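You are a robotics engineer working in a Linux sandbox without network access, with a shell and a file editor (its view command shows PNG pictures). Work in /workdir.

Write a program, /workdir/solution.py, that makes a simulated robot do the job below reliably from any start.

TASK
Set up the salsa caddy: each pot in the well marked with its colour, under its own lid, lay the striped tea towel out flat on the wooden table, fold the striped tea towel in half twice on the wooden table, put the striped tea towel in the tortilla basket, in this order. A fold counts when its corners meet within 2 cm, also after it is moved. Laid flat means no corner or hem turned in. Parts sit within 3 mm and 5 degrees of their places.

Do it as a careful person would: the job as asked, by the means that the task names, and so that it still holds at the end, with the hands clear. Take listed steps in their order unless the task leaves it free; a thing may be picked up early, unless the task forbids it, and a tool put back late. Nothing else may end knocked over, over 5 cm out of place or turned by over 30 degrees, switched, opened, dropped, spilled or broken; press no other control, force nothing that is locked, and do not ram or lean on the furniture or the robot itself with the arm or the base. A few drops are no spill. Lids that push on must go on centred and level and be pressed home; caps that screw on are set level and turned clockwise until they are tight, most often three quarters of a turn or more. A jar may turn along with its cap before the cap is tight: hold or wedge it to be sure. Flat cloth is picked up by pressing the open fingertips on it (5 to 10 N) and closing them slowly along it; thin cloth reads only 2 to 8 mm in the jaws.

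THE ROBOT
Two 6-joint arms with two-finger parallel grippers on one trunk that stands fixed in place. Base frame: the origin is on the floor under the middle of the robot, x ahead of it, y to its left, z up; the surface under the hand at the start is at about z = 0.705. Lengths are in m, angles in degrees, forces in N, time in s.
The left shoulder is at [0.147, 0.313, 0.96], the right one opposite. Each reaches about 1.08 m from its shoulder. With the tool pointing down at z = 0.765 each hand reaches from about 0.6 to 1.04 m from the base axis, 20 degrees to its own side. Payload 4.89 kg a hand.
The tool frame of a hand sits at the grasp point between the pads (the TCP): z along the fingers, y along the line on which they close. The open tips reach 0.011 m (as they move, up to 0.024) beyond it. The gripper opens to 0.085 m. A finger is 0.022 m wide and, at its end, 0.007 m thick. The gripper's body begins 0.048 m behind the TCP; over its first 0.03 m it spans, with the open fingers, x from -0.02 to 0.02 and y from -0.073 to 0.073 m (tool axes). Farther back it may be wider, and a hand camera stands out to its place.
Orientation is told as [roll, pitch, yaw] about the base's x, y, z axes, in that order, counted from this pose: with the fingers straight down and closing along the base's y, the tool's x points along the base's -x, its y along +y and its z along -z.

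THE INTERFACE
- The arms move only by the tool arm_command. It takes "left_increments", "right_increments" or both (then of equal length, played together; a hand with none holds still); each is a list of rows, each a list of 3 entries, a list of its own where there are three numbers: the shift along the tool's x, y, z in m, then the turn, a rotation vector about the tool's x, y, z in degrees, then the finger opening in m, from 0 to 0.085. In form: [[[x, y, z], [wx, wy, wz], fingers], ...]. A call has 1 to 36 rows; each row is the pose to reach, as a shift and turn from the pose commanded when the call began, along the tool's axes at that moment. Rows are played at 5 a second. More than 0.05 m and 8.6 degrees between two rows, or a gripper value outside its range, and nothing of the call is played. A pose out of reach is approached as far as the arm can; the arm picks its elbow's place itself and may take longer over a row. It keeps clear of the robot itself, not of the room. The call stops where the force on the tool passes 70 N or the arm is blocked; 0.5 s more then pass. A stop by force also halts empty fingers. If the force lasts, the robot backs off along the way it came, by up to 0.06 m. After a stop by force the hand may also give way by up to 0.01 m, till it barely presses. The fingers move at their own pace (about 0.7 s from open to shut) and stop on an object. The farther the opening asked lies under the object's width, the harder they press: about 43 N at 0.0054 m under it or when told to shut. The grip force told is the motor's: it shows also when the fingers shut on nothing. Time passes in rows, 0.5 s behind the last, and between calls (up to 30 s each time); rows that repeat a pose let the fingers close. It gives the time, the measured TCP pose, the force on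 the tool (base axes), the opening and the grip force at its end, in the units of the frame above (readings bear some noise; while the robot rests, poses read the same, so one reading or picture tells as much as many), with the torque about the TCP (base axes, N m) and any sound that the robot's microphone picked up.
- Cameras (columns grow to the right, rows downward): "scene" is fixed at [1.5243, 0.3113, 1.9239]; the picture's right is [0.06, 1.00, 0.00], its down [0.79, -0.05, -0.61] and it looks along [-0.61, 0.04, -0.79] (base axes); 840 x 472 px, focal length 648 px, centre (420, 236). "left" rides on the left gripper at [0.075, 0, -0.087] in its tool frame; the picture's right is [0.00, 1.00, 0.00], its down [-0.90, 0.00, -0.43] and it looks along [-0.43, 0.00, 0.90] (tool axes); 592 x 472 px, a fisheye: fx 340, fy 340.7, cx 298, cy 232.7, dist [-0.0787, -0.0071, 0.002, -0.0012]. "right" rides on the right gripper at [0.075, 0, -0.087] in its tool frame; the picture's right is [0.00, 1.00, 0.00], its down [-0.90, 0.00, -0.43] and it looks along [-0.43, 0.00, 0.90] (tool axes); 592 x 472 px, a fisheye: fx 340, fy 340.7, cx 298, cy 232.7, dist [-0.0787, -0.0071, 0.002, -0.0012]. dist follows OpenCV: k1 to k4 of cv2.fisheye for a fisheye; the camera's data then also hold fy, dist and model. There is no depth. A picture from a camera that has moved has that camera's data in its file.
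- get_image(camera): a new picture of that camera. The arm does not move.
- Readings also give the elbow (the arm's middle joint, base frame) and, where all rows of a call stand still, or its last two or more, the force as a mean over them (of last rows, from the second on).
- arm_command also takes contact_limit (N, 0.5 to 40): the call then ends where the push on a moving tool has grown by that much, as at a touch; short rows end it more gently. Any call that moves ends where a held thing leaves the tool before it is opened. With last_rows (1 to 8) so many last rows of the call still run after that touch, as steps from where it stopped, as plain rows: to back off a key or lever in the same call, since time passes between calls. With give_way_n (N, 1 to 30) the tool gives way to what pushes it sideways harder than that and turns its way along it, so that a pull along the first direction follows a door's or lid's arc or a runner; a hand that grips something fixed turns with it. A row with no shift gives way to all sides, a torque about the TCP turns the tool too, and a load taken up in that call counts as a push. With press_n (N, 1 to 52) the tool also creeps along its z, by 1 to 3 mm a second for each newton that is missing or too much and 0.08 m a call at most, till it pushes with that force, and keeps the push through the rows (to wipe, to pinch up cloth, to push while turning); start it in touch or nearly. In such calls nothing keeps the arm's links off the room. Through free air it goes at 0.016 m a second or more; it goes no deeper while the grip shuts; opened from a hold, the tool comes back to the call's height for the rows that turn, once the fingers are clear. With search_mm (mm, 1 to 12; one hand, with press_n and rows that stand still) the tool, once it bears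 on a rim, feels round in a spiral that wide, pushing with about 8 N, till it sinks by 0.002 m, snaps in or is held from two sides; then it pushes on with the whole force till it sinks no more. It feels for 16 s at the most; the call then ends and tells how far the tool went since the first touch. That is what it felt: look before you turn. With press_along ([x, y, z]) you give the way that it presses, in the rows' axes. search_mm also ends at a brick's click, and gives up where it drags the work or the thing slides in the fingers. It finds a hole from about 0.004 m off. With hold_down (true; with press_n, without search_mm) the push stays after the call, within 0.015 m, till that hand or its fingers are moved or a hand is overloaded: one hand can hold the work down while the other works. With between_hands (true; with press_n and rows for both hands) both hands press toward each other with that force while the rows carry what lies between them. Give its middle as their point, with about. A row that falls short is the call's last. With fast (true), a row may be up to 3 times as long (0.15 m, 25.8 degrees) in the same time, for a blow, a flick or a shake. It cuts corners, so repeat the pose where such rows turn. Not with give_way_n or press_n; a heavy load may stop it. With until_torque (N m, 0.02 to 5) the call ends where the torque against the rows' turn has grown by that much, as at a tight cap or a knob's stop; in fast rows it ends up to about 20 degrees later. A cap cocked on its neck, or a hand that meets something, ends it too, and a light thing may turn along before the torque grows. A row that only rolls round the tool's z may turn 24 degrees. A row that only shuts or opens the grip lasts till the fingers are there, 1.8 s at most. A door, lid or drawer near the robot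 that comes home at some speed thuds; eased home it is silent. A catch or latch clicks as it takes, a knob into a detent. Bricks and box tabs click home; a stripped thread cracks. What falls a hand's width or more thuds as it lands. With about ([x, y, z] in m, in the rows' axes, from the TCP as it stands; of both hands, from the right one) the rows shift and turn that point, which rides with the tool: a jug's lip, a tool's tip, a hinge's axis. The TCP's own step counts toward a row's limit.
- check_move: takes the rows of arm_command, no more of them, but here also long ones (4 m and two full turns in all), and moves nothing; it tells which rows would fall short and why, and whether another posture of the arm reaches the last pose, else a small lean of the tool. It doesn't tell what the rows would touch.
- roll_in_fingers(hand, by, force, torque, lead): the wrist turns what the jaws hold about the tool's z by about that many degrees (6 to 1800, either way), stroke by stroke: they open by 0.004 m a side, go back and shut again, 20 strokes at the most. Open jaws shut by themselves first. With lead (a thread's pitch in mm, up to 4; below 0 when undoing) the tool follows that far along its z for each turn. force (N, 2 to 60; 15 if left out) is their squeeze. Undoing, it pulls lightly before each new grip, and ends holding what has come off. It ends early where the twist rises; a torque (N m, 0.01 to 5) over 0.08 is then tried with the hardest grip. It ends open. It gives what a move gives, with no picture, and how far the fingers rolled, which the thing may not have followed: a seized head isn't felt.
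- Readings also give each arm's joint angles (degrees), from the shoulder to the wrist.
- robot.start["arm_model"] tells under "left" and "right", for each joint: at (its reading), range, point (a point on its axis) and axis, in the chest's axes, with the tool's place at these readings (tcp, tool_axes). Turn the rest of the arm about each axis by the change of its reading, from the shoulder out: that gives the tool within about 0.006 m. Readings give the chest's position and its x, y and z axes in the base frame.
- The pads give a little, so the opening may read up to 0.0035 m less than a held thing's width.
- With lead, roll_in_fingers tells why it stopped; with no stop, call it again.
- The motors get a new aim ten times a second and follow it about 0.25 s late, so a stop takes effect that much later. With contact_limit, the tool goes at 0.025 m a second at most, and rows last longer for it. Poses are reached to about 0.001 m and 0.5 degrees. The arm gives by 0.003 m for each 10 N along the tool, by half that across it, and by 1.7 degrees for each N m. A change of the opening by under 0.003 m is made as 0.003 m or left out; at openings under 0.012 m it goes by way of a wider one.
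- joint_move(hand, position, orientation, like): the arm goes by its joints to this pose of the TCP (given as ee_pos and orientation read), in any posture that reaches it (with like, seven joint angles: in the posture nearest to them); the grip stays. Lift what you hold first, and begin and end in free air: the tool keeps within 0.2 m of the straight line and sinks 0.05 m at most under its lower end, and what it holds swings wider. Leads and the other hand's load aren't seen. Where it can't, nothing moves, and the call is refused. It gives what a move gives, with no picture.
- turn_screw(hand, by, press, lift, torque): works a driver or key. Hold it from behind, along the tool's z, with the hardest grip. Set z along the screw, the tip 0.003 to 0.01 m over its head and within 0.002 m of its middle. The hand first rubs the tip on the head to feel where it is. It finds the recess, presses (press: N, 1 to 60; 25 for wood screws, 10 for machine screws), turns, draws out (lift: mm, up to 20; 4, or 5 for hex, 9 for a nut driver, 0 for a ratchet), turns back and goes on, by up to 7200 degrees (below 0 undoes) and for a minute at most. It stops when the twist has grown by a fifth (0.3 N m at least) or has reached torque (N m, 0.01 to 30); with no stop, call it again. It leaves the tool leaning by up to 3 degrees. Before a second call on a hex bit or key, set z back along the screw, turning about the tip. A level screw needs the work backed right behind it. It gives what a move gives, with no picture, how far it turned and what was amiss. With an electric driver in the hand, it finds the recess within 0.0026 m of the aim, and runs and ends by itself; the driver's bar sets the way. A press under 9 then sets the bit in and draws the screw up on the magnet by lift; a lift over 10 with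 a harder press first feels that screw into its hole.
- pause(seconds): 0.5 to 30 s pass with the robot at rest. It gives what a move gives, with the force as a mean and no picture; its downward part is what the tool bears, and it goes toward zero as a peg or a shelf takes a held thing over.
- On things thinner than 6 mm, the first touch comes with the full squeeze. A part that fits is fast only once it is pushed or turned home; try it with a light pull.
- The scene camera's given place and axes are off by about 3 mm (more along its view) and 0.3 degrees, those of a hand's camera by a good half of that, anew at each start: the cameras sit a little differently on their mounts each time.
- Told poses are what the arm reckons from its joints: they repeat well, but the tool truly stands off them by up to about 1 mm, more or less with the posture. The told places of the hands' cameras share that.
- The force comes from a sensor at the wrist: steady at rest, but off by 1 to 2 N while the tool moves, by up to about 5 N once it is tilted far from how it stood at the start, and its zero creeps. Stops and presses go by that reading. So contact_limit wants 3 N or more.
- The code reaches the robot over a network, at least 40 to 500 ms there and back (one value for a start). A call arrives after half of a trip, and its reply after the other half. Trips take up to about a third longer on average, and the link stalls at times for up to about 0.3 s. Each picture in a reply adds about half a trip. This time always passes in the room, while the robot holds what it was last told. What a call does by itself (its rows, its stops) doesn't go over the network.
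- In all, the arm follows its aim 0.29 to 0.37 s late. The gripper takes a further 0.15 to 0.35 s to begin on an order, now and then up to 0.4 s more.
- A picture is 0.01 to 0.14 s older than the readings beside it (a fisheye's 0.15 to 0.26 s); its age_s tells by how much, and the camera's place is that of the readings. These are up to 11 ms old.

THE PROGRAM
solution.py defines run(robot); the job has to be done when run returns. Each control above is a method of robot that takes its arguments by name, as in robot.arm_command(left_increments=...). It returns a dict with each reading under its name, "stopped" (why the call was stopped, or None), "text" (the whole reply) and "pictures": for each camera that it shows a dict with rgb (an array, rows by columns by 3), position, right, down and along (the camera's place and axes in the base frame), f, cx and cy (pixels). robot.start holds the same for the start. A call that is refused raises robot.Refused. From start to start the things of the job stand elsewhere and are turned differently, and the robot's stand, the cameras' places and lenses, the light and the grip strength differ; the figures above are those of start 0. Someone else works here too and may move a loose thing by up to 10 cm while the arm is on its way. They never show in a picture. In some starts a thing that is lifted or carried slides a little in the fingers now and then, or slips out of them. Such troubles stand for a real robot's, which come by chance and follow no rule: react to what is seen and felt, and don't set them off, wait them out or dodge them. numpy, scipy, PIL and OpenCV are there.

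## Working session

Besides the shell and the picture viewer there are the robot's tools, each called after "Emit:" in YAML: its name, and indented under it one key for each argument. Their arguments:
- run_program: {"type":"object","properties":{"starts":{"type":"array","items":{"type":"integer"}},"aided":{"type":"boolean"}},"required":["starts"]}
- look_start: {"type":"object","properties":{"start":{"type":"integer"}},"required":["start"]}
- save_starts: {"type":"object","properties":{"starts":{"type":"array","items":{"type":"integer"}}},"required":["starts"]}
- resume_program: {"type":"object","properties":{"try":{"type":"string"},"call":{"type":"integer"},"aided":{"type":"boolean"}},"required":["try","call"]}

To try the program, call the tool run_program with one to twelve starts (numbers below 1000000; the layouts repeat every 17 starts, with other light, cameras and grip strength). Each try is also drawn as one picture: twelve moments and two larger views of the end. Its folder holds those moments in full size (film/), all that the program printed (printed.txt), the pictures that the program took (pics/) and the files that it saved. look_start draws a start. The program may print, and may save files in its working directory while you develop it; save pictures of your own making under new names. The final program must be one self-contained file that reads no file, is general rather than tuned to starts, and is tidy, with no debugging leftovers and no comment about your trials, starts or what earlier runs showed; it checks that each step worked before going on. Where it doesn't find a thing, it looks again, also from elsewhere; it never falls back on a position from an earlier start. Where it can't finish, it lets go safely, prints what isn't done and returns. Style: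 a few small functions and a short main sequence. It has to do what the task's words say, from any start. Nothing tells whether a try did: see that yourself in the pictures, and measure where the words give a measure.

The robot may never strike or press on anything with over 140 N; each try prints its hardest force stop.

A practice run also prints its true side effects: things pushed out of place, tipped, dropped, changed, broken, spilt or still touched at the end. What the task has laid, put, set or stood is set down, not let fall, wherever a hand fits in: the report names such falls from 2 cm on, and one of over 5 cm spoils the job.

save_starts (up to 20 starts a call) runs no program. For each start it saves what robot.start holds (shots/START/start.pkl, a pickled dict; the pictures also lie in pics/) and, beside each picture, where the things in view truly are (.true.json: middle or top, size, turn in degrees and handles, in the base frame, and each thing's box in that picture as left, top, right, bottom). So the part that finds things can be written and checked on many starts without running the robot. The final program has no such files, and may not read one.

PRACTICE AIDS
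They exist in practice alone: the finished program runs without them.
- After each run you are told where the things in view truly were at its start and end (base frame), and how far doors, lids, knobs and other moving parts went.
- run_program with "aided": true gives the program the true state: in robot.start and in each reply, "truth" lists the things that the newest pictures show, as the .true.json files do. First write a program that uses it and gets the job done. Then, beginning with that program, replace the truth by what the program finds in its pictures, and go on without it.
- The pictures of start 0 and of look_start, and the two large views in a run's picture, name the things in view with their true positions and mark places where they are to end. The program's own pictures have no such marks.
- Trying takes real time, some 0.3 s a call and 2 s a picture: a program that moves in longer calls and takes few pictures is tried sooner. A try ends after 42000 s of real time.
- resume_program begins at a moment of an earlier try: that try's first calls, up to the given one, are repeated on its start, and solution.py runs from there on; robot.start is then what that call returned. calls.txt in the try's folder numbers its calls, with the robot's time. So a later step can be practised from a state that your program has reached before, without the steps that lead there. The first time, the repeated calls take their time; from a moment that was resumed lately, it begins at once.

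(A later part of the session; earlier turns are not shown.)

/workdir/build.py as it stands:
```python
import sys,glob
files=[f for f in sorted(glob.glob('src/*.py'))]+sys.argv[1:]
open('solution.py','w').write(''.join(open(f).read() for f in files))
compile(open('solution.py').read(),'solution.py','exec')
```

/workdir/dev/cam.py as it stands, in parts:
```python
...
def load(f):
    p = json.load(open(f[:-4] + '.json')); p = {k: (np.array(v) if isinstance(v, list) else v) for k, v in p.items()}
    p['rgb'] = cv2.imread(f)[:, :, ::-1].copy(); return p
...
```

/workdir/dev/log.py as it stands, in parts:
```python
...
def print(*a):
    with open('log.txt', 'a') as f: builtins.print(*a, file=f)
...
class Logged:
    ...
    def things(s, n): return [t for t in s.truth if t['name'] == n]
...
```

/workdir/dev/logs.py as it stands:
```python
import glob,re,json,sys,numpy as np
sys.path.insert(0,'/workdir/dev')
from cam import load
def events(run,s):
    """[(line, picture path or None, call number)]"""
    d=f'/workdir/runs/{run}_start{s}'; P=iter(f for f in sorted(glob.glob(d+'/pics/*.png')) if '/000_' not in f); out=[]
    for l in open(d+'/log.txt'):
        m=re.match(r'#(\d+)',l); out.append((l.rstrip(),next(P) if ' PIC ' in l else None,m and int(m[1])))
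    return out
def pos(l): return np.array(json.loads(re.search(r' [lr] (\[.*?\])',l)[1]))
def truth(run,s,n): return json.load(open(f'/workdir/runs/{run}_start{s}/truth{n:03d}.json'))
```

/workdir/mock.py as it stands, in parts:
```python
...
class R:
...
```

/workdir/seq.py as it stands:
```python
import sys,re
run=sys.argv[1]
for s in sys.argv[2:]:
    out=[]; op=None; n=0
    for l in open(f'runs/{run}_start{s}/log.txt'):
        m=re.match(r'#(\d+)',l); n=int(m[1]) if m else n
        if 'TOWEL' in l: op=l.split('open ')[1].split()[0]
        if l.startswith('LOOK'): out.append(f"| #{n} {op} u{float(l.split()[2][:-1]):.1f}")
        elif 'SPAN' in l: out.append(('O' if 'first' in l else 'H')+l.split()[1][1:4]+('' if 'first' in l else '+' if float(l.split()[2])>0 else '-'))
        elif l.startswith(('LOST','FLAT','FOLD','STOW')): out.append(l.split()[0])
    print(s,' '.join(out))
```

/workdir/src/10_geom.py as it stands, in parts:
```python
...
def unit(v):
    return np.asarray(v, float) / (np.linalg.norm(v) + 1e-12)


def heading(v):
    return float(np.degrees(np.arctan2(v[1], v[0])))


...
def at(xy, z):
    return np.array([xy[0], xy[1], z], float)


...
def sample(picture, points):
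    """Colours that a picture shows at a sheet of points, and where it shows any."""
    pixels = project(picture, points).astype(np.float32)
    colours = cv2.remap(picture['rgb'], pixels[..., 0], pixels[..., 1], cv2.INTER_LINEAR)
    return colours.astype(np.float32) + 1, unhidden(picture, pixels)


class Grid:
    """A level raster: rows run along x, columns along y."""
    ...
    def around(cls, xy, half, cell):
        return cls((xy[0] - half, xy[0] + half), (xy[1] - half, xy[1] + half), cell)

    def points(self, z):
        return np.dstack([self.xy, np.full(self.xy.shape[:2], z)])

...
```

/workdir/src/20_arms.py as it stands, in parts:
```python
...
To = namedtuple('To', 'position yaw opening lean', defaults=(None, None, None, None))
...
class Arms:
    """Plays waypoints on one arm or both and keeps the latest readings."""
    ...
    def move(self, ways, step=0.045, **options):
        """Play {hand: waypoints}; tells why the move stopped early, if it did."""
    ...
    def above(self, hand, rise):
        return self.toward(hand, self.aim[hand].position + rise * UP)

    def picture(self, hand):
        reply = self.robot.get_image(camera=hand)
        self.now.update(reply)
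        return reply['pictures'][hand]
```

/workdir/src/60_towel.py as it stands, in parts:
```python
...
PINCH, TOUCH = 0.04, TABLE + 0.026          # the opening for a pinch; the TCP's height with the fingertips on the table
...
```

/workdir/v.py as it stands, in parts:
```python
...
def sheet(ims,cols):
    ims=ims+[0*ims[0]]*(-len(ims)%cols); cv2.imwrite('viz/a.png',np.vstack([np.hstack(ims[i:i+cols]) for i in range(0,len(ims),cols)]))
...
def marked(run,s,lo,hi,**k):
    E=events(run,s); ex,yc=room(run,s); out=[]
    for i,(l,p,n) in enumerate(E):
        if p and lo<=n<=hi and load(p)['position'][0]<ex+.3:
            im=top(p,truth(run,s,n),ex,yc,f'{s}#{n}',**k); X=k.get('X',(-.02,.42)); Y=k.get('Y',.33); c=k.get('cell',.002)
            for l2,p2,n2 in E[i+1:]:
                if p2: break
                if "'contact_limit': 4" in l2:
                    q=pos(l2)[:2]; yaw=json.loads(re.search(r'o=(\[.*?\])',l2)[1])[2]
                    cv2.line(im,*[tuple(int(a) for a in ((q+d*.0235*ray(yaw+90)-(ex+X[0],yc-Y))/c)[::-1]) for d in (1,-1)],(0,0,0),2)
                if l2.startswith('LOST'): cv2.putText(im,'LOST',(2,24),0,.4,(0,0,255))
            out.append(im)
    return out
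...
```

```bash
cd /workdir; sed -i 's/if m: n=int(m\[1\]); pic=.PIC. in l/if m: n=int(m[1]); pic=1/' t11.py; cat > t11.py <<'E'
import re,sys,json,glob,numpy as np
for d in sorted(glob.glob('runs/013_start*')+glob.glob('runs/009_start*')):
    out=[]; last=None
    for f in sorted(glob.glob(d+'/truth*.json')):
        for t in json.load(open(f)):
            if 'towel' in t['name'] and t['lies_open']>.8 and t['own_corners']!=last:
                last=t['own_corners']; c=np.array(last); op=t['lies_open']
                D=lambda i,j:round(1000*np.linalg.norm(c[i,:2]-c[j,:2]))
                out.append(f"   #{f[-8:-5]} {op} sides {D(0,1)} {D(1,2)} {D(2,3)} {D(3,0)} diag {D(0,2)} {D(1,3)} z {np.round(1000*c[:,2]-705).astype(int).tolist()} top {round(t['top_z']*1000-705)}")
    if out: print(d); print('\n'.join(out))
E
python3 t11.py
```

```text
runs/009_start0
   #089 0.81 sides 421 161 422 302 diag 499 451 z [2, 1, 1, 12] top 32
runs/009_start1
   #143 0.98 sides 431 307 415 302 diag 523 519 z [1, 1, 2, 1] top 14
runs/009_start11
   #100 0.97 sides 430 310 404 281 diag 524 497 z [1, 1, 1, 1] top 12
runs/009_start14
   #053 0.9 sides 400 261 408 287 diag 514 460 z [7, 1, 3, 18] top 27
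   #082 0.91 sides 402 264 408 287 diag 514 464 z [7, 1, 3, 18] top 25
runs/009_start5
   #097 0.95 sides 386 264 417 298 diag 517 460 z [2, 1, 1, 16] top 24
runs/009_start7
   #114 0.94 sides 381 259 426 304 diag 516 465 z [1, 12, 1, 1] top 27
runs/009_start8
   #070 0.99 sides 433 310 420 303 diag 530 521 z [7, 8, 1, 1] top 13
runs/013_start34
   #083 0.9 sides 428 310 432 253 diag 517 509 z [1, 2, 1, 1] top 26
   #097 0.98 sides 428 310 428 299 diag 523 528 z [8, 2, 1, 1] top 14
runs/013_start37
   #119 0.92 sides 426 311 394 240 diag 532 447 z [1, 1, 1, 1] top 19
   #133 0.97 sides 435 309 397 277 diag 535 479 z [2, 1, 1, 1] top 12
runs/013_start38
   #119 0.97 sides 423 299 428 309 diag 532 514 z [1, 10, 8, 1] top 13
   #133 0.98 sides 427 309 431 304 diag 537 518 z [1, 9, 5, 1] top 9
runs/013_start39
   #058 0.97 sides 430 309 431 304 diag 536 521 z [4, 1, 1, 1] top 14
runs/013_start40
   #137 0.95 sides 418 290 416 290 diag 524 491 z [1, 10, 1, 15] top 17
runs/013_start41
   #058 0.96 sides 426 277 407 291 diag 528 479 z [3, 2, 1, 18] top 20
   #072 0.97 sides 428 313 399 291 diag 534 489 z [3, 1, 1, 19] top 19
   #086 0.98 sides 417 306 410 299 diag 537 487 z [2, 10, 1, 23] top 23
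   #100 0.98 sides 430 301 413 300 diag 539 496 z [2, 6, 1, 23] top 23
   #112 0.98 sides 418 302 413 300 diag 539 486 z [2, 10, 1, 23] top 23
   #117 0.98 sides 418 301 413 300 diag 539 486 z [2, 10, 1, 23] top 23
   #136 0.99 sides 429 313 399 285 diag 538 481 z [6, 1, 1, 17] top 17
runs/013_start43
   #129 0.98 sides 432 310 425 305 diag 536 519 z [1, 1, 1, 7] top 11
runs/013_start49
   #120 0.99 sides 430 311 407 279 diag 534 489 z [1, 8, 2, 1] top 9
   #134 0.98 sides 435 308 404 282 diag 538 485 z [1, 4, 2, 1] top 11
```

```bash
cd /workdir; python3 - <<'E'
import json,numpy as np
for s in range(17):
    t=[t for t in json.load(open(f'shots/{s}/pics/000_scene.true.json'))['things'] if 'towel' in t['name']][0]
    c=np.array(t['own_corners']); D=lambda i,j:round(1000*np.linalg.norm(c[i]-c[j]))
    print(s,D(0,1),D(1,2),D(2,3),D(3,0),'|',D(0,2),D(1,3),np.round(1000*c[:,2]-705).astype(int).tolist(),t['lies_open'],t['top_z'])
E
cat t10.py; python3 seq.py 013 34 35 36 37 38 39 40 41 43 49
```

```text
0 147 80 236 156 | 119 293 [1, 1, 1, 1] 0.23 0.783
1 141 76 217 119 | 122 256 [1, 1, 21, 1] 0.18 0.778
2 144 57 236 121 | 123 265 [1, 6, 11, 1] 0.19 0.78
3 139 67 230 116 | 122 255 [1, 1, 6, 1] 0.22 0.801
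4 150 100 237 149 | 112 298 [1, 1, 20, 1] 0.2 0.783
5 159 71 223 125 | 106 283 [1, 1, 1, 1] 0.22 0.782
6 159 65 196 98 | 104 255 [1, 7, 1, 1] 0.2 0.774
7 146 89 239 134 | 110 279 [1, 1, 1, 1] 0.21 0.791
8 155 72 244 128 | 128 283 [1, 1, 1, 1] 0.2 0.787
9 153 80 238 142 | 133 286 [1, 1, 1, 1] 0.23 0.778
10 139 60 226 112 | 119 251 [1, 1, 1, 1] 0.21 0.788
11 152 76 204 128 | 98 273 [1, 1, 1, 1] 0.22 0.778
12 143 62 232 117 | 121 260 [1, 1, 1, 1] 0.19 0.783
13 157 49 241 129 | 124 280 [1, 1, 18, 1] 0.21 0.791
14 146 71 243 148 | 95 287 [1, 1, 1, 1] 0.22 0.799
15 146 96 232 130 | 123 275 [1, 1, 1, 1] 0.21 0.785
16 142 61 233 137 | 112 276 [1, 1, 1, 1] 0.21 0.779
from v import *
ims=[]
for run,s,ns in (('013',41,(58,86,136)),('013',49,(120,134)),('013',37,(119,133)),('009',11,(100,)),('013',34,(97,)),('013',39,(58,))):
    for l,p,n in events(run,s):
        if p and n in ns:
            T=[t for t in truth(run,s,n) if 'towel' in t['name']][0]; q=np.array(T['own_corners'][3])
            im=np.ascontiguousarray(np.uint8(sample(load(p),Grid.around(q[:2],.04,.0005).points(TABLE+.003))[0]-1)[:160,:160,::-1]); cv2.circle(im,(80,80),2,(0,255,0)); cv2.putText(im,f'{s}#{n} z{q[2]}',(2,11),0,.4,(255,0,0)); ims.append(im)
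sheet(ims,10)
for run,S in (('009',(1,5,7,8,11,14)),('013',(34,37,38,39,40,41,43,49))):
  for s in S:
    c=None; out=[]
    for l,p,n in events(run,s):
        if 'TOWEL' in l: c=np.array(json.loads(l.split()[1]))
        if "'contact_limit': 4" in l and n<140:
            d=np.linalg.norm(c[:,:2]-pos(l)[:2],axis=1); out.append(f'{d.argmin()}' if d.min()<.05 else '-')
    print_(run,s,''.join(out),end=' | ')
34 | #19 0.23 u19.3 O.30 | #44 0.48 u12.6 O.44 | #69 0.56 u11.1 H.34+ | #83 0.9 u3.3 H.35- | #97 0.98 u0.8 FLAT FOLD1 FOLD2 STOWED
35 | #19 0.18 u20.6 LOST | #58 0.28 u164.1 O.37 | #83 0.41 u15.5 H.37- | #97 0.71 u11.9 LOST | #109 0.4 u15.7 LOST | #121 0.29 u17.9 LOST | #142 0.21 u19.7
36 | #19 0.18 u20.0 O.34 | #44 0.51 u11.4 O.31 | #69 0.27 u20.5 O.37 | #94 0.52 u11.6 LOST | #106 0.41 u14.7 O.37 | #131 0.54 u11.2
37 | #19 0.22 u19.8 O.39 | #44 0.51 u14.7 LOST | #55 0.53 u14.7 O.33 | #80 0.43 u15.8 O.38 | #105 0.53 u11.6 H.36+ | #119 0.92 u4.3 H.34- | #133 0.97 u1.8 FLAT
38 | #19 0.22 u19.7 LOST | #30 0.24 u19.2 O.39 | #55 0.49 u14.9 O.41 | #80 0.56 u11.1 O.44 | #105 0.59 u13.3 H.36+ | #119 0.97 u2.5 H.34- | #133 0.98 u0.8 FLAT
39 | #19 0.22 u19.7 O.38 | #44 0.65 u9.6 H.36+ | #58 0.97 u0.7 FLAT FOLD1 FOLD2 STOWED
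40 | #19 0.2 u20.1 LOST | #40 0.18 u20.6 O.30 | #65 0.37 u15.9 O.32 | #98 0.46 u16.9 O.44 | #123 0.54 u31.1 H.36+ | #137 0.95 u3.2 H.34-
41 | #19 0.21 u19.9 O.40 | #44 0.44 u16.8 H.32+ | #58 0.96 u2.0 H.33- | #72 0.97 u1.5 H.34+ | #86 0.98 u1.9 H.34+ | #100 0.98 u2.0 LOST | #112 0.98 u1.8 LOST | #117 0.98 u1.8 LOST | #122 0.98 u1.8 H.34- | #136 0.99 u1.6 FLAT FOLD1 FOLD2
43 | #19 0.24 u18.9 LOST | #40 0.29 u17.4 O.38 | #65 0.59 u10.3 O.27 | #90 0.57 u12.7 O.44 | #115 0.57 u27.5 H.36+ | #129 0.98 u1.1 FLAT FOLD1
49 | #19 0.21 u29.6 O.29 | #44 0.5 u12.4 O.38 | #69 0.6 u11.3 LOST | #81 0.61 u10.4 O.38 | #106 0.49 u13.1 H.34+ | #120 0.99 u2.1 H.34- | #134 0.98 u1.9 FLAT FOLD1
```

```bash
cd /workdir; cat > t12.py <<'E'
from v import *
ims=[]
for s in (41,49,37,40,34,39,38,43):
    row=[]
    for l,p,n in events('013',s):
        if p and n>=19 and load(p)['position'][2]>1.15:
            TT=[t for t in truth('013',s,n) if 'towel' in t['name']]
            if not TT: continue
            q=np.array(TT[0]['own_corners'][3])
            im=np.ascontiguousarray(np.uint8(sample(load(p),Grid.around(q[:2],.05,.0006).points(q[2]))[0]-1)[:160,:160,::-1]); cv2.circle(im,(83,83),2,(0,255,0)); cv2.putText(im,f'{s}#{n} z{round(1000*q[2]-705)}',(2,11),0,.4,(255,0,0)); row.append(im)
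    row=row[:7]; ims+=row+[0*row[0]]*(7-len(row))
sheet(ims,7)
E
python3 t12.py
```

```text
(no output)
```

View /workdir/viz/a.png

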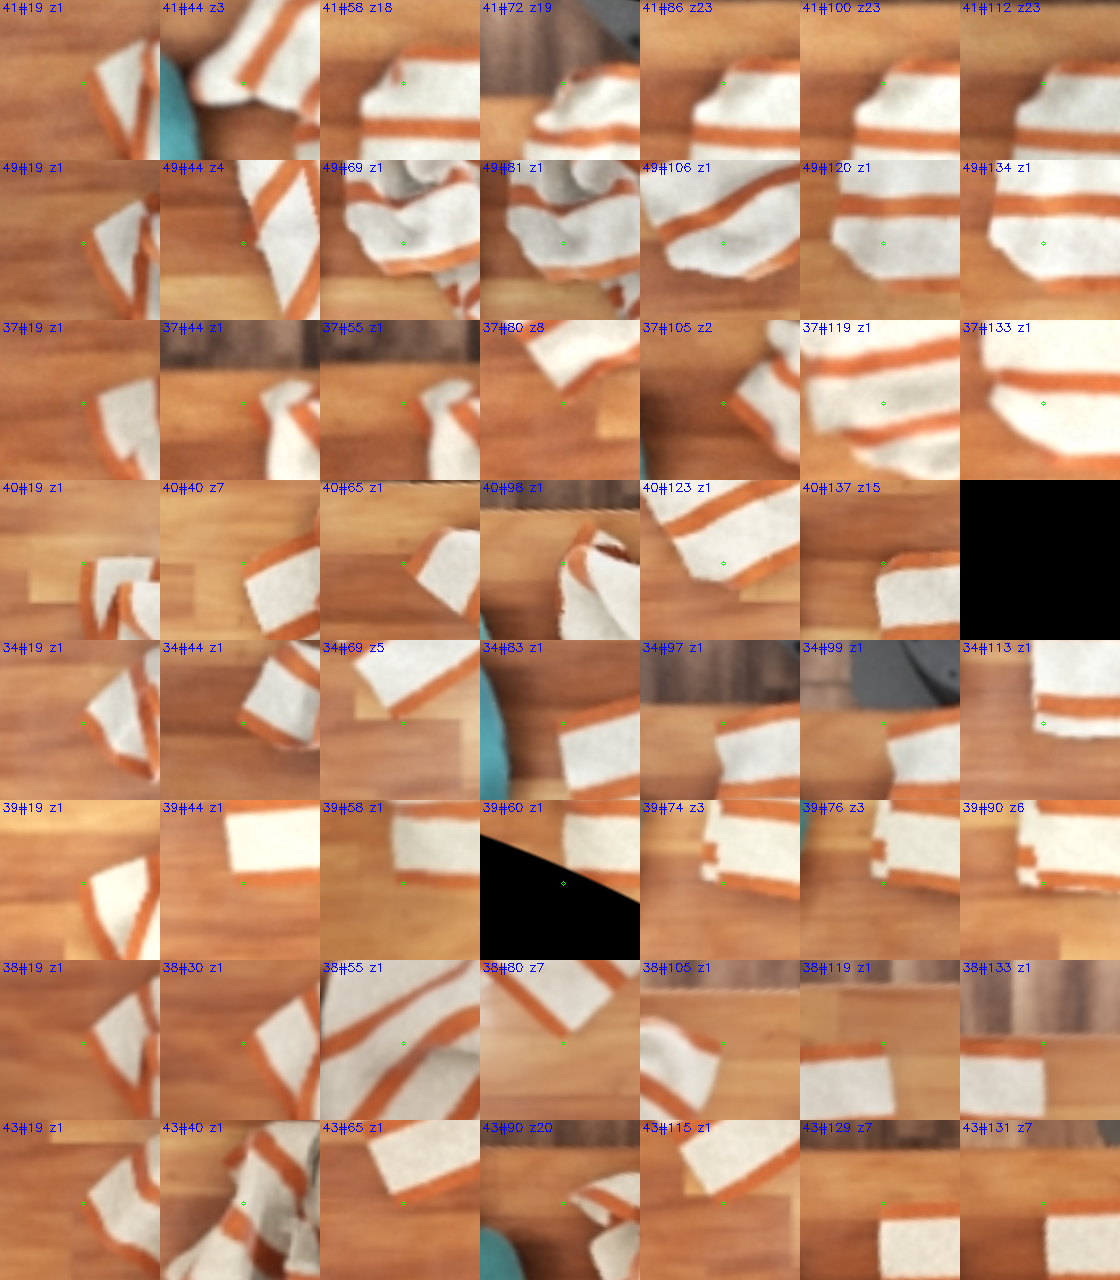

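```bash
cd /workdir; sed -n '/^#19 /,/^#58 /p' runs/013_start41/log.txt | cut -c1-200; cat mock.py | head -50
```

```text
#19 PIC left
LOOK [0.2, 19.9] [2.6, 3.4, 2.0, 4.7]
#20 t=30/85 r [0.5063,-0.1981,1.0805] o=[0.0,-0.1,0.0] F=[0.5,0.5,-0.7] w=0.0851 g=0.0  
#21 t=33/94 l [0.5618,0.3432,0.7512] o=[-0.1,-0.1,-8.7] F=[-0.3,-0.4,0.6] w=0.0397 g=0.1  
   TOWEL [[0.599,0.232,0.706],[0.556,0.371,0.706],[0.638,0.337,0.706],[0.606,0.098,0.706]] open 0.21 top 0.777
#22 t=35/112 l [0.5621,0.3429,0.7317] o=[-0.3,-0.2,-8.7] F=[-0.4,-0.8,2.7] w=0.04 g=0.2 {'contact_limit': 4} stopped in row 6 (left hand): the force on the tool changed by as much as was asked; the co
   TOWEL [[0.599,0.231,0.706],[0.553,0.371,0.706],[0.645,0.348,0.706],[0.606,0.098,0.706]] open 0.22 top 0.767
#23 t=36/127 l [0.5621,0.3428,0.7314] o=[-0.3,-0.2,-8.7] F=[-0.8,-0.1,4.6] w=0.04 g=0.9 {'press_n': 6} 
#24 t=38/154 l [0.562,0.3421,0.733] o=[-0.3,-0.1,-8.8] F=[0.2,-1.7,5.6] w=0.0115 g=0.6 {'press_n': 6} 
   TOWEL [[0.598,0.234,0.706],[0.556,0.361,0.706],[0.651,0.356,0.706],[0.607,0.098,0.706]] open 0.22 top 0.766
#25 t=40/170 l [0.5614,0.3426,0.7339] o=[-0.2,0.3,-8.8] F=[0.0,-0.7,0.3] w=0.0029 g=4.5  
   TOWEL [[0.598,0.235,0.706],[0.56,0.359,0.706],[0.651,0.356,0.706],[0.607,0.098,0.706]] open 0.22 top 0.767
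#26 t=41/187 l [0.5616,0.3424,0.7635] o=[-0.2,0.3,-8.8] F=[-0.1,-0.1,0.1] w=0.0029 g=4.0  
   TOWEL [[0.598,0.235,0.706],[0.56,0.354,0.726],[0.651,0.355,0.706],[0.607,0.097,0.706]] open 0.22 top 0.773
#27 t=45/220 l [0.5563,0.1703,1.26] o=[0.5,0.2,-0.1] F=[-0.4,0.0,-1.1] w=0.0029 g=4.4  
#27 t=45/220 r [0.5064,-0.1982,1.0805] o=[0.0,-0.1,0.0] F=[0.4,0.1,-0.5] w=0.0851 g=0.1  
   TOWEL [[0.588,0.218,0.865],[0.553,0.181,1.221],[0.514,0.201,0.973],[0.64,0.147,0.772]] open 0.12 top 1.248
#28 t=48/265 l [0.5556,0.4423,0.9709] o=[0.3,0.2,-0.1] F=[-0.5,-0.7,0.3] w=0.0029 g=3.9  
   TOWEL [[0.614,0.367,0.706],[0.553,0.453,0.933],[0.564,0.384,0.72],[0.642,0.201,0.706]] open 0.22 top 0.959
#29 t=52/313 r [0.5765,0.1211,1.0064] o=[0.1,-0.1,0.0] F=[-0.4,0.8,-0.6] w=0.0851 g=0.0  
#30 PIC right
#31 t=55/367 r [0.65,0.2338,0.7524] o=[0.2,-0.2,-48.1] F=[0.5,0.8,0.1] w=0.04 g=0.0  
#32 t=57/399 r [0.6507,0.2337,0.7314] o=[0.1,-0.2,-48.1] F=[-0.3,0.3,1.0] w=0.04 g=0.0 {'contact_limit': 4} stopped in row 6 (right hand): the force on the tool changed by as much as was asked; the co
   TOWEL [[0.614,0.366,0.706],[0.553,0.453,0.933],[0.565,0.383,0.721],[0.639,0.202,0.706]] open 0.21 top 0.959
#33 t=58/416 r [0.6508,0.2338,0.7309] o=[0.1,-0.2,-48.1] F=[-0.8,-0.2,4.9] w=0.04 g=1.0 {'press_n': 6} 
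#34 t=60/438 r [0.6509,0.2337,0.7327] o=[-0.1,-0.2,-48.1] F=[-1.3,-1.0,5.0] w=0.0112 g=1.8 {'press_n': 6} 
   TOWEL [[0.615,0.363,0.706],[0.553,0.453,0.933],[0.567,0.381,0.721],[0.65,0.211,0.706]] open 0.2 top 0.959
#35 t=62/459 r [0.6506,0.2335,0.7334] o=[0.0,-0.2,-48.1] F=[-0.4,-0.2,2.4] w=0.0035 g=26.9  
   TOWEL [[0.616,0.36,0.706],[0.553,0.453,0.933],[0.569,0.379,0.721],[0.651,0.213,0.706]] open 0.2 top 0.959
#36 t=63/475 r [0.6505,0.2338,0.7624] o=[0.0,-0.2,-48.1] F=[0.0,0.4,-0.8] w=0.0035 g=26.8  
   TOWEL [[0.616,0.36,0.706],[0.553,0.453,0.933],[0.569,0.379,0.721],[0.656,0.225,0.707]] open 0.19 top 0.959
#37 t=66/508 l [0.5858,0.3684,1.0401] o=[0.5,0.2,-0.1] F=[-0.1,0.0,-0.3] w=0.0029 g=5.0  
#37 t=66/508 r [0.5852,0.0725,1.0381] o=[0.1,-0.1,-0.2] F=[0.1,0.4,-0.9] w=0.0032 g=27.2  
   TOWEL [[0.561,0.108,0.767],[0.583,0.38,1.002],[0.535,0.248,0.779],[0.591,0.063,0.979]] open 0.21 top 1.031
#38 t=69/550 l [0.5864,0.4276,1.0402] o=[0.4,0.2,-0.1] F=[-0.3,-2.1,-0.1] w=0.0035 g=5.8 {'contact_limit': 3} stopped in row 15 (left hand): the force on the tool changed by as much as was asked; the 
#38 t=69/550 r [0.5864,0.0153,1.0407] o=[0.2,-0.1,0.2] F=[0.1,2.5,-0.4] w=0.0032 g=26.5 {'contact_limit': 3} stopped in row 15 (left hand): the force on the tool changed by as much as was asked; the c
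   TOWEL [[0.575,0.131,0.79],[0.588,0.437,0.999],[0.555,0.246,0.82],[0.59,0.005,0.979]] open 0.19 top 1.033
   SPAN 0.408 first tip [1.72, 0.35]
#39 t=74/608 l [0.4398,0.426,0.757] o=[0.1,0.0,-0.2] F=[0.1,-2.1,0.4] w=0.0032 g=5.7  
#39 t=74/608 r [0.44,0.0175,0.7571] o=[-0.1,0.3,-0.1] F=[0.3,2.4,-0.1] w=0.0032 g=26.4  
   TOWEL [[0.645,0.095,0.706],[0.442,0.435,0.716],[0.614,0.232,0.706],[0.453,0.016,0.706]] open 0.44 top 0.75
#40 t=76/632 l [0.4605,0.4064,0.7341] o=[0.2,0.1,-0.1] F=[-0.5,0.2,0.8] w=0.0029 g=4.5  
#40 t=76/632 r [0.4595,0.0373,0.7336] o=[-0.2,0.4,0.0] F=[-0.6,0.4,1.7] w=0.0032 g=26.3  
   TOWEL [[0.645,0.095,0.706],[0.46,0.422,0.706],[0.614,0.231,0.706],[0.464,0.026,0.706]] open 0.41 top 0.74
#41 t=79/662 l [0.4403,0.4521,0.7291] o=[-0.3,-0.1,0.3] F=[0.1,-0.8,0.2] w=0.04 g=0.1 {'press_n': 3} 
#41 t=79/662 r [0.4396,-0.0082,0.7314] o=[0.2,0.2,-0.2] F=[0.1,0.4,0.7] w=0.0403 g=0.0 {'press_n': 3} 
   TOWEL [[0.637,0.059,0.706],[0.42,0.385,0.706],[0.589,0.211,0.706],[0.443,-0.012,0.706]] open 0.43 top 0.746
#42 t=80/674 l [0.4404,0.4514,0.8191] o=[-0.2,-0.2,0.3] F=[-0.1,-0.2,-0.6] w=0.04 g=0.1  
#42 t=80/674 r [0.4394,-0.0083,0.8208] o=[0.2,0.2,-0.1] F=[0.0,0.2,-1.0] w=0.0403 g=0.0  
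   TOWEL [[0.638,0.059,0.706],[0.42,0.385,0.706],[0.588,0.211,0.706],[0.452,-0.023,0.709]] open 0.44 top 0.744
#43 t=83/680 l [0.5603,0.2188,1.1578] o=[0.5,-0.1,-0.3] F=[-0.1,-0.4,-0.3] w=0.0851 g=0.0  
#43 t=83/680 r [0.5056,-0.1969,1.0803] o=[0.0,0.1,-0.1] F=[0.2,0.4,-1.1] w=0.0851 g=0.0  
   TOWEL [[0.638,0.059,0.706],[0.42,0.385,0.706],[0.588,0.211,0.706],[0.452,-0.023,0.708]] open 0.44 top 0.744
#44 PIC left
LOOK [0.45, 16.83] [16.8, 1.4, 3.3, 6.0]
#45 t=86/692 l [0.4362,0.3485,0.7514] o=[0.0,0.5,34.1] F=[0.0,-0.3,0.2] w=0.04 g=0.1  
#45 t=86/692 r [0.607,0.0819,0.7501] o=[-0.3,0.3,33.9] F=[-0.3,-0.2,-0.3] w=0.0397 g=0.1  
#46 t=88/709 l [0.4368,0.3477,0.7297] o=[0.0,0.5,34.0] F=[-0.3,-0.1,0.1] w=0.04 g=0.1 {'contact_limit': 4} stopped in row 6 (right hand): the force on the tool changed by as much as was asked; the com
#46 t=88/709 r [0.6072,0.0823,0.7294] o=[-0.2,0.2,33.9] F=[-0.1,0.9,0.5] w=0.04 g=0.1 {'contact_limit': 4} stopped in row 6 (right hand): the force on the tool changed by as much as was asked; the com
   TOWEL [[0.638,0.059,0.706],[0.43,0.386,0.707],[0.589,0.211,0.706],[0.452,-0.023,0.708]] open 0.45 top 0.743
#47 t=89/721 l [0.4368,0.348,0.7284] o=[0.0,0.4,34.0] F=[-3.9,-1.1,19.4] w=0.0403 g=1.3 {'press_n': 6} 
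#47 t=89/721 r [0.6073,0.0824,0.729] o=[-0.2,0.1,34.0] F=[-1.0,-0.2,5.5] w=0.04 g=0.6 {'press_n': 6} 
   TOWEL [[0.638,0.059,0.706],[0.43,0.386,0.706],[0.589,0.211,0.706],[0.452,-0.023,0.708]] open 0.45 top 0.743
#48 t=91/738 l [0.4459,0.3336,0.7308] o=[0.3,0.1,34.0] F=[0.8,-0.1,0.7] w=0.0109 g=0.5 {'press_n': 6} 
#48 t=91/738 r [0.5986,0.0949,0.7307] o=[-0.4,-0.2,34.0] F=[0.9,-0.9,4.1] w=0.0109 g=0.1 {'press_n': 6} 
   TOWEL [[0.621,0.086,0.706],[0.44,0.361,0.706],[0.589,0.211,0.706],[0.452,-0.023,0.709]] open 0.42 top 0.743
#49 t=92/757 l [0.4456,0.3337,0.7326] o=[0.1,0.2,34.0] F=[-0.4,-0.4,-0.3] w=0.0035 g=4.7  
#49 t=92/757 r [0.5977,0.0959,0.7309] o=[-0.3,-0.2,34.0] F=[0.8,0.4,0.3] w=0.0029 g=3.3  
   TOWEL [[0.617,0.091,0.706],[0.439,0.355,0.706],[0.588,0.212,0.706],[0.452,-0.023,0.709]] open 0.41 top 0.743
#50 t=94/774 l [0.4459,0.3342,0.7623] o=[0.0,0.2,34.1] F=[-0.2,-0.7,-0.6] w=0.0035 g=5.7  
#50 t=94/774 r [0.598,0.0954,0.7602] o=[-0.3,-0.2,34.0] F=[0.2,0.5,-0.9] w=0.0029 g=3.7  
   TOWEL [[0.611,0.103,0.721],[0.442,0.351,0.723],[0.586,0.215,0.706],[0.452,-0.023,0.709]] open 0.41 top 0.758
#51 t=96/809 l [0.5458,0.3584,1.0774] o=[-0.5,0.0,0.1] F=[-0.4,0.0,-0.7] w=0.0035 g=5.3  
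#51 t=96/809 r [0.5474,0.0887,1.0775] o=[-0.1,0.1,0.2] F=[-0.6,-0.3,-0.8] w=0.0029 g=3.0  
   TOWEL [[0.562,0.084,1.039],[0.553,0.373,1.038],[0.581,0.399,0.841],[0.503,0.05,0.805]] open 0.26 top 1.073
#52 t=99/838 l [0.5452,0.3891,1.0784] o=[-0.2,0.0,0.0] F=[-0.7,-1.4,-0.2] w=0.0035 g=5.2 {'contact_limit': 3} stopped in row 9 (right hand): the force on the tool changed by as much as was asked; the 
#52 t=99/838 r [0.5478,0.0562,1.0769] o=[0.0,0.2,0.3] F=[-0.2,1.2,-1.6] w=0.0029 g=4.0 {'contact_limit': 3} stopped in row 9 (right hand): the force on the tool changed by as much as was asked; the co
   TOWEL [[0.563,0.053,1.038],[0.553,0.403,1.037],[0.557,0.441,0.835],[0.535,0.054,0.8]] open 0.22 top 1.073
   SPAN 0.329 1.0
#53 t=105/915 l [0.7095,0.3875,0.7559] o=[0.5,0.0,0.0] F=[-0.6,-1.1,0.0] w=0.0035 g=5.5  
#53 t=105/915 r [0.7074,0.0565,0.7562] o=[-0.1,0.2,-0.2] F=[-0.9,0.6,-0.6] w=0.0029 g=3.9  
   TOWEL [[0.722,0.052,0.717],[0.717,0.402,0.715],[0.453,0.461,0.706],[0.441,0.054,0.723]] open 0.9 top 0.751
#54 t=106/937 l [0.6896,0.3681,0.7334] o=[0.5,-0.2,0.0] F=[-0.1,-0.1,0.6] w=0.0035 g=5.2  
#54 t=106/937 r [0.6874,0.0769,0.7334] o=[-0.2,0.1,-0.2] F=[0.3,-0.5,0.4] w=0.0029 g=3.7  
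   TOWEL [[0.705,0.062,0.707],[0.696,0.39,0.706],[0.453,0.461,0.706],[0.441,0.054,0.723]] open 0.86 top 0.733
#55 t=109/963 l [0.7101,0.4138,0.7291] o=[0.0,0.0,0.0] F=[-0.9,-1.3,0.9] w=0.04 g=0.4 {'press_n': 3} 
#55 t=109/963 r [0.7076,0.0311,0.729] o=[0.2,0.0,-0.1] F=[-0.3,2.6,2.0] w=0.04 g=0.0 {'press_n': 3} 
   TOWEL [[0.723,0.005,0.706],[0.721,0.442,0.706],[0.45,0.461,0.706],[0.439,0.054,0.723]] open 0.96 top 0.728
#56 t=110/972 l [0.7093,0.4134,0.8184] o=[0.1,0.0,0.0] F=[-0.2,-0.3,-0.5] w=0.04 g=0.0  
#56 t=110/972 r [0.7073,0.0313,0.8178] o=[0.0,0.1,-0.1] F=[-0.2,0.7,-0.6] w=0.04 g=0.1  
   TOWEL [[0.727,0.011,0.708],[0.726,0.437,0.707],[0.45,0.461,0.706],[0.439,0.054,0.723]] open 0.96 top 0.725
#57 t=113/980 l [0.5594,0.2207,1.1587] o=[0.4,0.0,0.1] F=[-0.7,0.0,-0.4] w=0.0851 g=0.1  
#57 t=113/980 r [0.5061,-0.1971,1.0805] o=[-0.1,0.1,-0.1] F=[0.7,0.4,-0.2] w=0.0851 g=0.1  
#58 PIC left
"""smoke test: python3 mock.py START  (kinematic mock; pictures are the start's)"""
import pickle,json,sys,os,runpy,numpy as np
from scipy.spatial.transform import Rotation as Rot
sys.path.insert(0,'/workdir/dev'); import kin
n=int(sys.argv[1]); S=pickle.load(open(f'/workdir/shots/{n}/start.pkl','rb')); T=json.load(open(f'/workdir/shots/{n}/pics/000_scene.true.json'))['things']
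D=np.diag([-1.,1,-1])
class R:
    class Refused(Exception): pass
    def __init__(s):
        s.start=dict(S,truth=T); s.t=0; s.p={h:(np.array(S[h+'_ee_pos']),kin.ori(*S[h+'_orientation']),.085) for h in('left','right')}; s.q={h:None for h in s.p}
    def reply(s):
        r=dict(t=s.t,stopped=None,text='',truth=T)
        for h,(p,A,g) in s.p.items():
            r.update({h+'_ee_pos':p.round(4).tolist(),h+'_orientation':Rot.from_matrix(A@D).as_euler('xyz',degrees=True).round(1).tolist(),h+'_ft_force':[0,0,0],h+'_mean force':[0,0,0],h+'_moment':[0,0,0],h+'_opening':round(max(g,.002),4),h+'_grasp_force':0})
        return r
    def arm_command(s,**k):
        L={len(v) for a,v in k.items() if 'incr' in a}; assert len(L)==1 and 1<=min(L)<=36,L
        json.dumps(k)
        for h in s.p:
            if h+'_increments' in k:
                p0,A0,_=s.p[h]; a,B=np.zeros(3),np.eye(3)
                for i,(d,w,g) in enumerate(k[h+'_increments']):
                    if i%8==7: s.q[h]=kin.ik(h,p0+A0@a,A0@B,s.q[h])[0]
                    W=Rot.from_rotvec(w,degrees=True).as_matrix(); assert np.linalg.norm(d-a)<=.05 and np.degrees(Rot.from_matrix(B.T@W).magnitude())<=8.6 and 0<=g<=.085,(d,a,w,g); a,B=np.array(d),W
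                s.p[h]=(p0+A0@a,A0@B,g); s.q[h],e=kin.ik(h,s.p[h][0],s.p[h][1],s.q[h])
                if e>.002: print('UNREACHABLE',h,s.p[h][0].round(3),round(e,3),s.q[h].round())
        s.t+=.2*min(L)+.5; return s.reply()
    def pause(s,seconds): s.t+=seconds; return s.reply()
    def get_image(s,camera): return dict(pictures={camera:S['pictures'][camera]},truth=T,text='',stopped=None)
os.makedirs(f'/tmp/mock_start{n}',exist_ok=True); os.chdir(f'/tmp/mock_start{n}'); open('log.txt','w')
r=R(); runpy.run_path('/workdir/solution.py')['run'](r); print('ok, t',round(r.t))
```

```bash
cd /workdir
cat > dev/e14.py <<'E'

def towel_truth(robot): return robot.things('striped tea towel')[0]
def say(robot, what):
    t = towel_truth(robot); c = np.array(t['own_corners']); D = lambda i, j: round(1000 * np.linalg.norm(c[i, :2] - c[j, :2]))
    builtins.print(what, 'c3', c[3].tolist(), 'sides', D(0, 1), D(1, 2), D(2, 3), D(3, 0), 'diag', D(0, 2), D(1, 3), 'z', np.round(1000 * c[:, 2] - 705).astype(int).tolist(), t['lies_open'], t['top_z'])
def run(robot):
    robot = Logged(robot); arms = Arms(robot); R = lambda *w, **k: arms.move({'right': list(w)}, **k)
    say(robot, 'start')
    c = np.array(towel_truth(robot)['own_corners'])[:, :2]
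    u = unit(unit(c[2] - c[3]) + unit(c[0] - c[3])); p = c[3]; yaw = heading(u) - 90
    for force in (4, 25):
        R(To(at(p + 0.035 * u, TOUCH + 0.08), yaw, 0), To(at(p + 0.035 * u, TOUCH + 0.007)))
        R(To(at(p - 0.008 * u, TOUCH + 0.007)), step=0.008); say(robot, 'stroked')
        R(To(), To(), To(), To(), press_n=force); say(robot, 'pressed')
        if force > 10: R(*15 * [To()], press_n=force)
        R(arms.above('right', 0.08), step=0.02); say(robot, 'lifted')
        R(*5 * [To()]); say(robot, 'rested')
        arms.picture('right')
E
python3 build.py dev/log.py dev/e14.py && python3 mock.py 8
```

```text
start c3 [0.611, 0.032, 0.706] sides 155 72 244 128 diag 128 283 z [1, 1, 1, 1] 0.2 0.787
stroked c3 [0.611, 0.032, 0.706] sides 155 72 244 128 diag 128 283 z [1, 1, 1, 1] 0.2 0.787
pressed c3 [0.611, 0.032, 0.706] sides 155 72 244 128 diag 128 283 z [1, 1, 1, 1] 0.2 0.787
lifted c3 [0.611, 0.032, 0.706] sides 155 72 244 128 diag 128 283 z [1, 1, 1, 1] 0.2 0.787
rested c3 [0.611, 0.032, 0.706] sides 155 72 244 128 diag 128 283 z [1, 1, 1, 1] 0.2 0.787
stroked c3 [0.611, 0.032, 0.706] sides 155 72 244 128 diag 128 283 z [1, 1, 1, 1] 0.2 0.787
pressed c3 [0.611, 0.032, 0.706] sides 155 72 244 128 diag 128 283 z [1, 1, 1, 1] 0.2 0.787
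lifted c3 [0.611, 0.032, 0.706] sides 155 72 244 128 diag 128 283 z [1, 1, 1, 1] 0.2 0.787
rested c3 [0.611, 0.032, 0.706] sides 155 72 244 128 diag 128 283 z [1, 1, 1, 1] 0.2 0.787
ok, t 18
```

Emit:
resume_program:
  try: "013_start41"
  call: 57
  aided: true

```text
start 41: the program ran to its end; ended at 135 s after 13 calls; force stops 0; side effects: none; picture: runs/014_start41/film.png
truly, at the start (base frame, m): salsa pot middle [0.735, 0.63, 0.738], turned -90.0 degrees; salsa lid middle [0.677, 0.514, 0.728], turned 101.0 degrees; salsa pot middle [0.757, 0.524, 0.738], turned -99.0 degrees; salsa lid middle [0.65, 0.721, 0.728], turned -100.0 degrees; salsa pot middle [0.734, 0.727, 0.738], turned 57.0 degrees; salsa lid middle [0.619, 0.637, 0.728], turned -12.0 degrees; striped tea towel middle [0.596, 0.256, 0.73], its own corners [[0.599, 0.232, 0.706], [0.556, 0.372, 0.706], [0.637, 0.335, 0.706], [0.606, 0.098, 0.706]], 21% lying open; wooden table top [0.736, -0.036, 0.705], turned 0.0 degrees; tortilla basket top [0.828, 0.291, 0.709], turned -82.0 degrees; coffee mill crank middle [0.74, -0.237, 0.903], turned to 0.0 degrees (shut 0.0, open 360.0); teal gym shorts middle [0.52, -0.183, 0.74], its own corners (two of the hem, then the upper outer ends) [[0.569, -0.194, 0.706], [0.564, -0.077, 0.706], [0.453, -0.064, 0.71], [0.43, -0.212, 0.707]], the middle of its top edge [0.499, -0.106, 0.706], 18% lying open; coffee mill middle [0.74, -0.17, 0.788], turned -90.0 degrees; coffee mill drawer middle [0.718, -0.17, 0.737], slid to 0.0 (shut 0.0, open 0.075); salsa caddy middle [0.517, 0.62, 0.717], turned -90.0 degrees; coffee pad middle [0.85, -0.075, 0.723], turned 0.0 degrees; coffee pad middle [0.85, -0.075, 0.711], turned 0.0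 degrees
truly, at the end (base frame, m): salsa pot middle [0.735, 0.63, 0.738], turned -90.0 degrees; salsa lid middle [0.677, 0.514, 0.728], turned 101.0 degrees; salsa pot middle [0.757, 0.524, 0.738], turned -99.0 degrees; salsa lid middle [0.65, 0.721, 0.728], turned -100.0 degrees; salsa pot middle [0.734, 0.727, 0.738], turned 57.0 degrees; salsa lid middle [0.619, 0.637, 0.728], turned -12.0 degrees; striped tea towel middle [0.584, 0.234, 0.707], its own corners [[0.727, 0.011, 0.708], [0.726, 0.437, 0.707], [0.45, 0.461, 0.706], [0.426, 0.04, 0.726]], 96% lying open; wooden table top [0.736, -0.036, 0.705], turned 0.0 degrees; tortilla basket top [0.861, 0.292, 0.709], turned -90.0 degrees; teal gym shorts middle [0.52, -0.183, 0.74], its own corners (two of the hem, then the upper outer ends) [[0.569, -0.194, 0.706], [0.564, -0.077, 0.706], [0.453, -0.064, 0.71], [0.43, -0.212, 0.707]], the middle of its top edge [0.499, -0.106, 0.706], 18% lying open; coffee mill drawer middle [0.718, -0.17, 0.737], slid to 0.0 (shut 0.0, open 0.075); coffee mill middle [0.74, -0.17, 0.788], turned -90.0 degrees; coffee mill crank middle [0.74, -0.237, 0.903], turned to 0.0 degrees (shut 0.0, open 360.0); coffee pad middle [0.85, -0.075, 0.723], turned 0.0 degrees; coffee pad middle [0.85, -0.075, 0.711], turned 0.0 degrees
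truly, parts that move: coffee mill crank turns from 0 (shut) to 360 (open) degrees: 0 at the start, 0 to 0 on the way, 0 at the end; coffee mill drawer slides from 0 (shut) to 75 (open) mm: 0 at the start, 0 to 0 on the way, 0 at the end
start c3 [0.439, 0.054, 0.723] sides 426 277 407 291 diag 528 479 z [3, 2, 1, 18] 0.96 0.725
stroked c3 [0.423, 0.036, 0.724] sides 426 277 426 305 diag 528 503 z [3, 2, 1, 19] 0.96 0.725
pressed c3 [0.419, 0.029, 0.716] sides 426 277 433 309 diag 528 511 z [3, 2, 1, 11] 0.96 0.725
lifted c3 [0.426, 0.041, 0.726] sides 426 277 421 302 diag 528 497 z [3, 2, 1, 21] 0.96 0.726
rested c3 [0.426, 0.041, 0.726] sides 426 277 421 302 diag 528 497 z [3, 2, 1, 21] 0.96 0.726
stroked c3 [0.423, 0.036, 0.724] sides 426 277 426 305 diag 528 503 z [3, 2, 1, 19] 0.96 0.725
pressed c3 [0.42, 0.029, 0.715] sides 426 277 433 308 diag 528 510 z [3, 2, 1, 10] 0.96 0.725
lifted c3 [0.426, 0.04, 0.726] sides 426 277 422 302 diag 528 498 z [3, 2, 1, 21] 0.96 0.726
rested c3 [0.426, 0.04, 0.726] sides 426 277 422 302 diag 528 498 z [3, 2, 1, 21] 0.96 0.726
```

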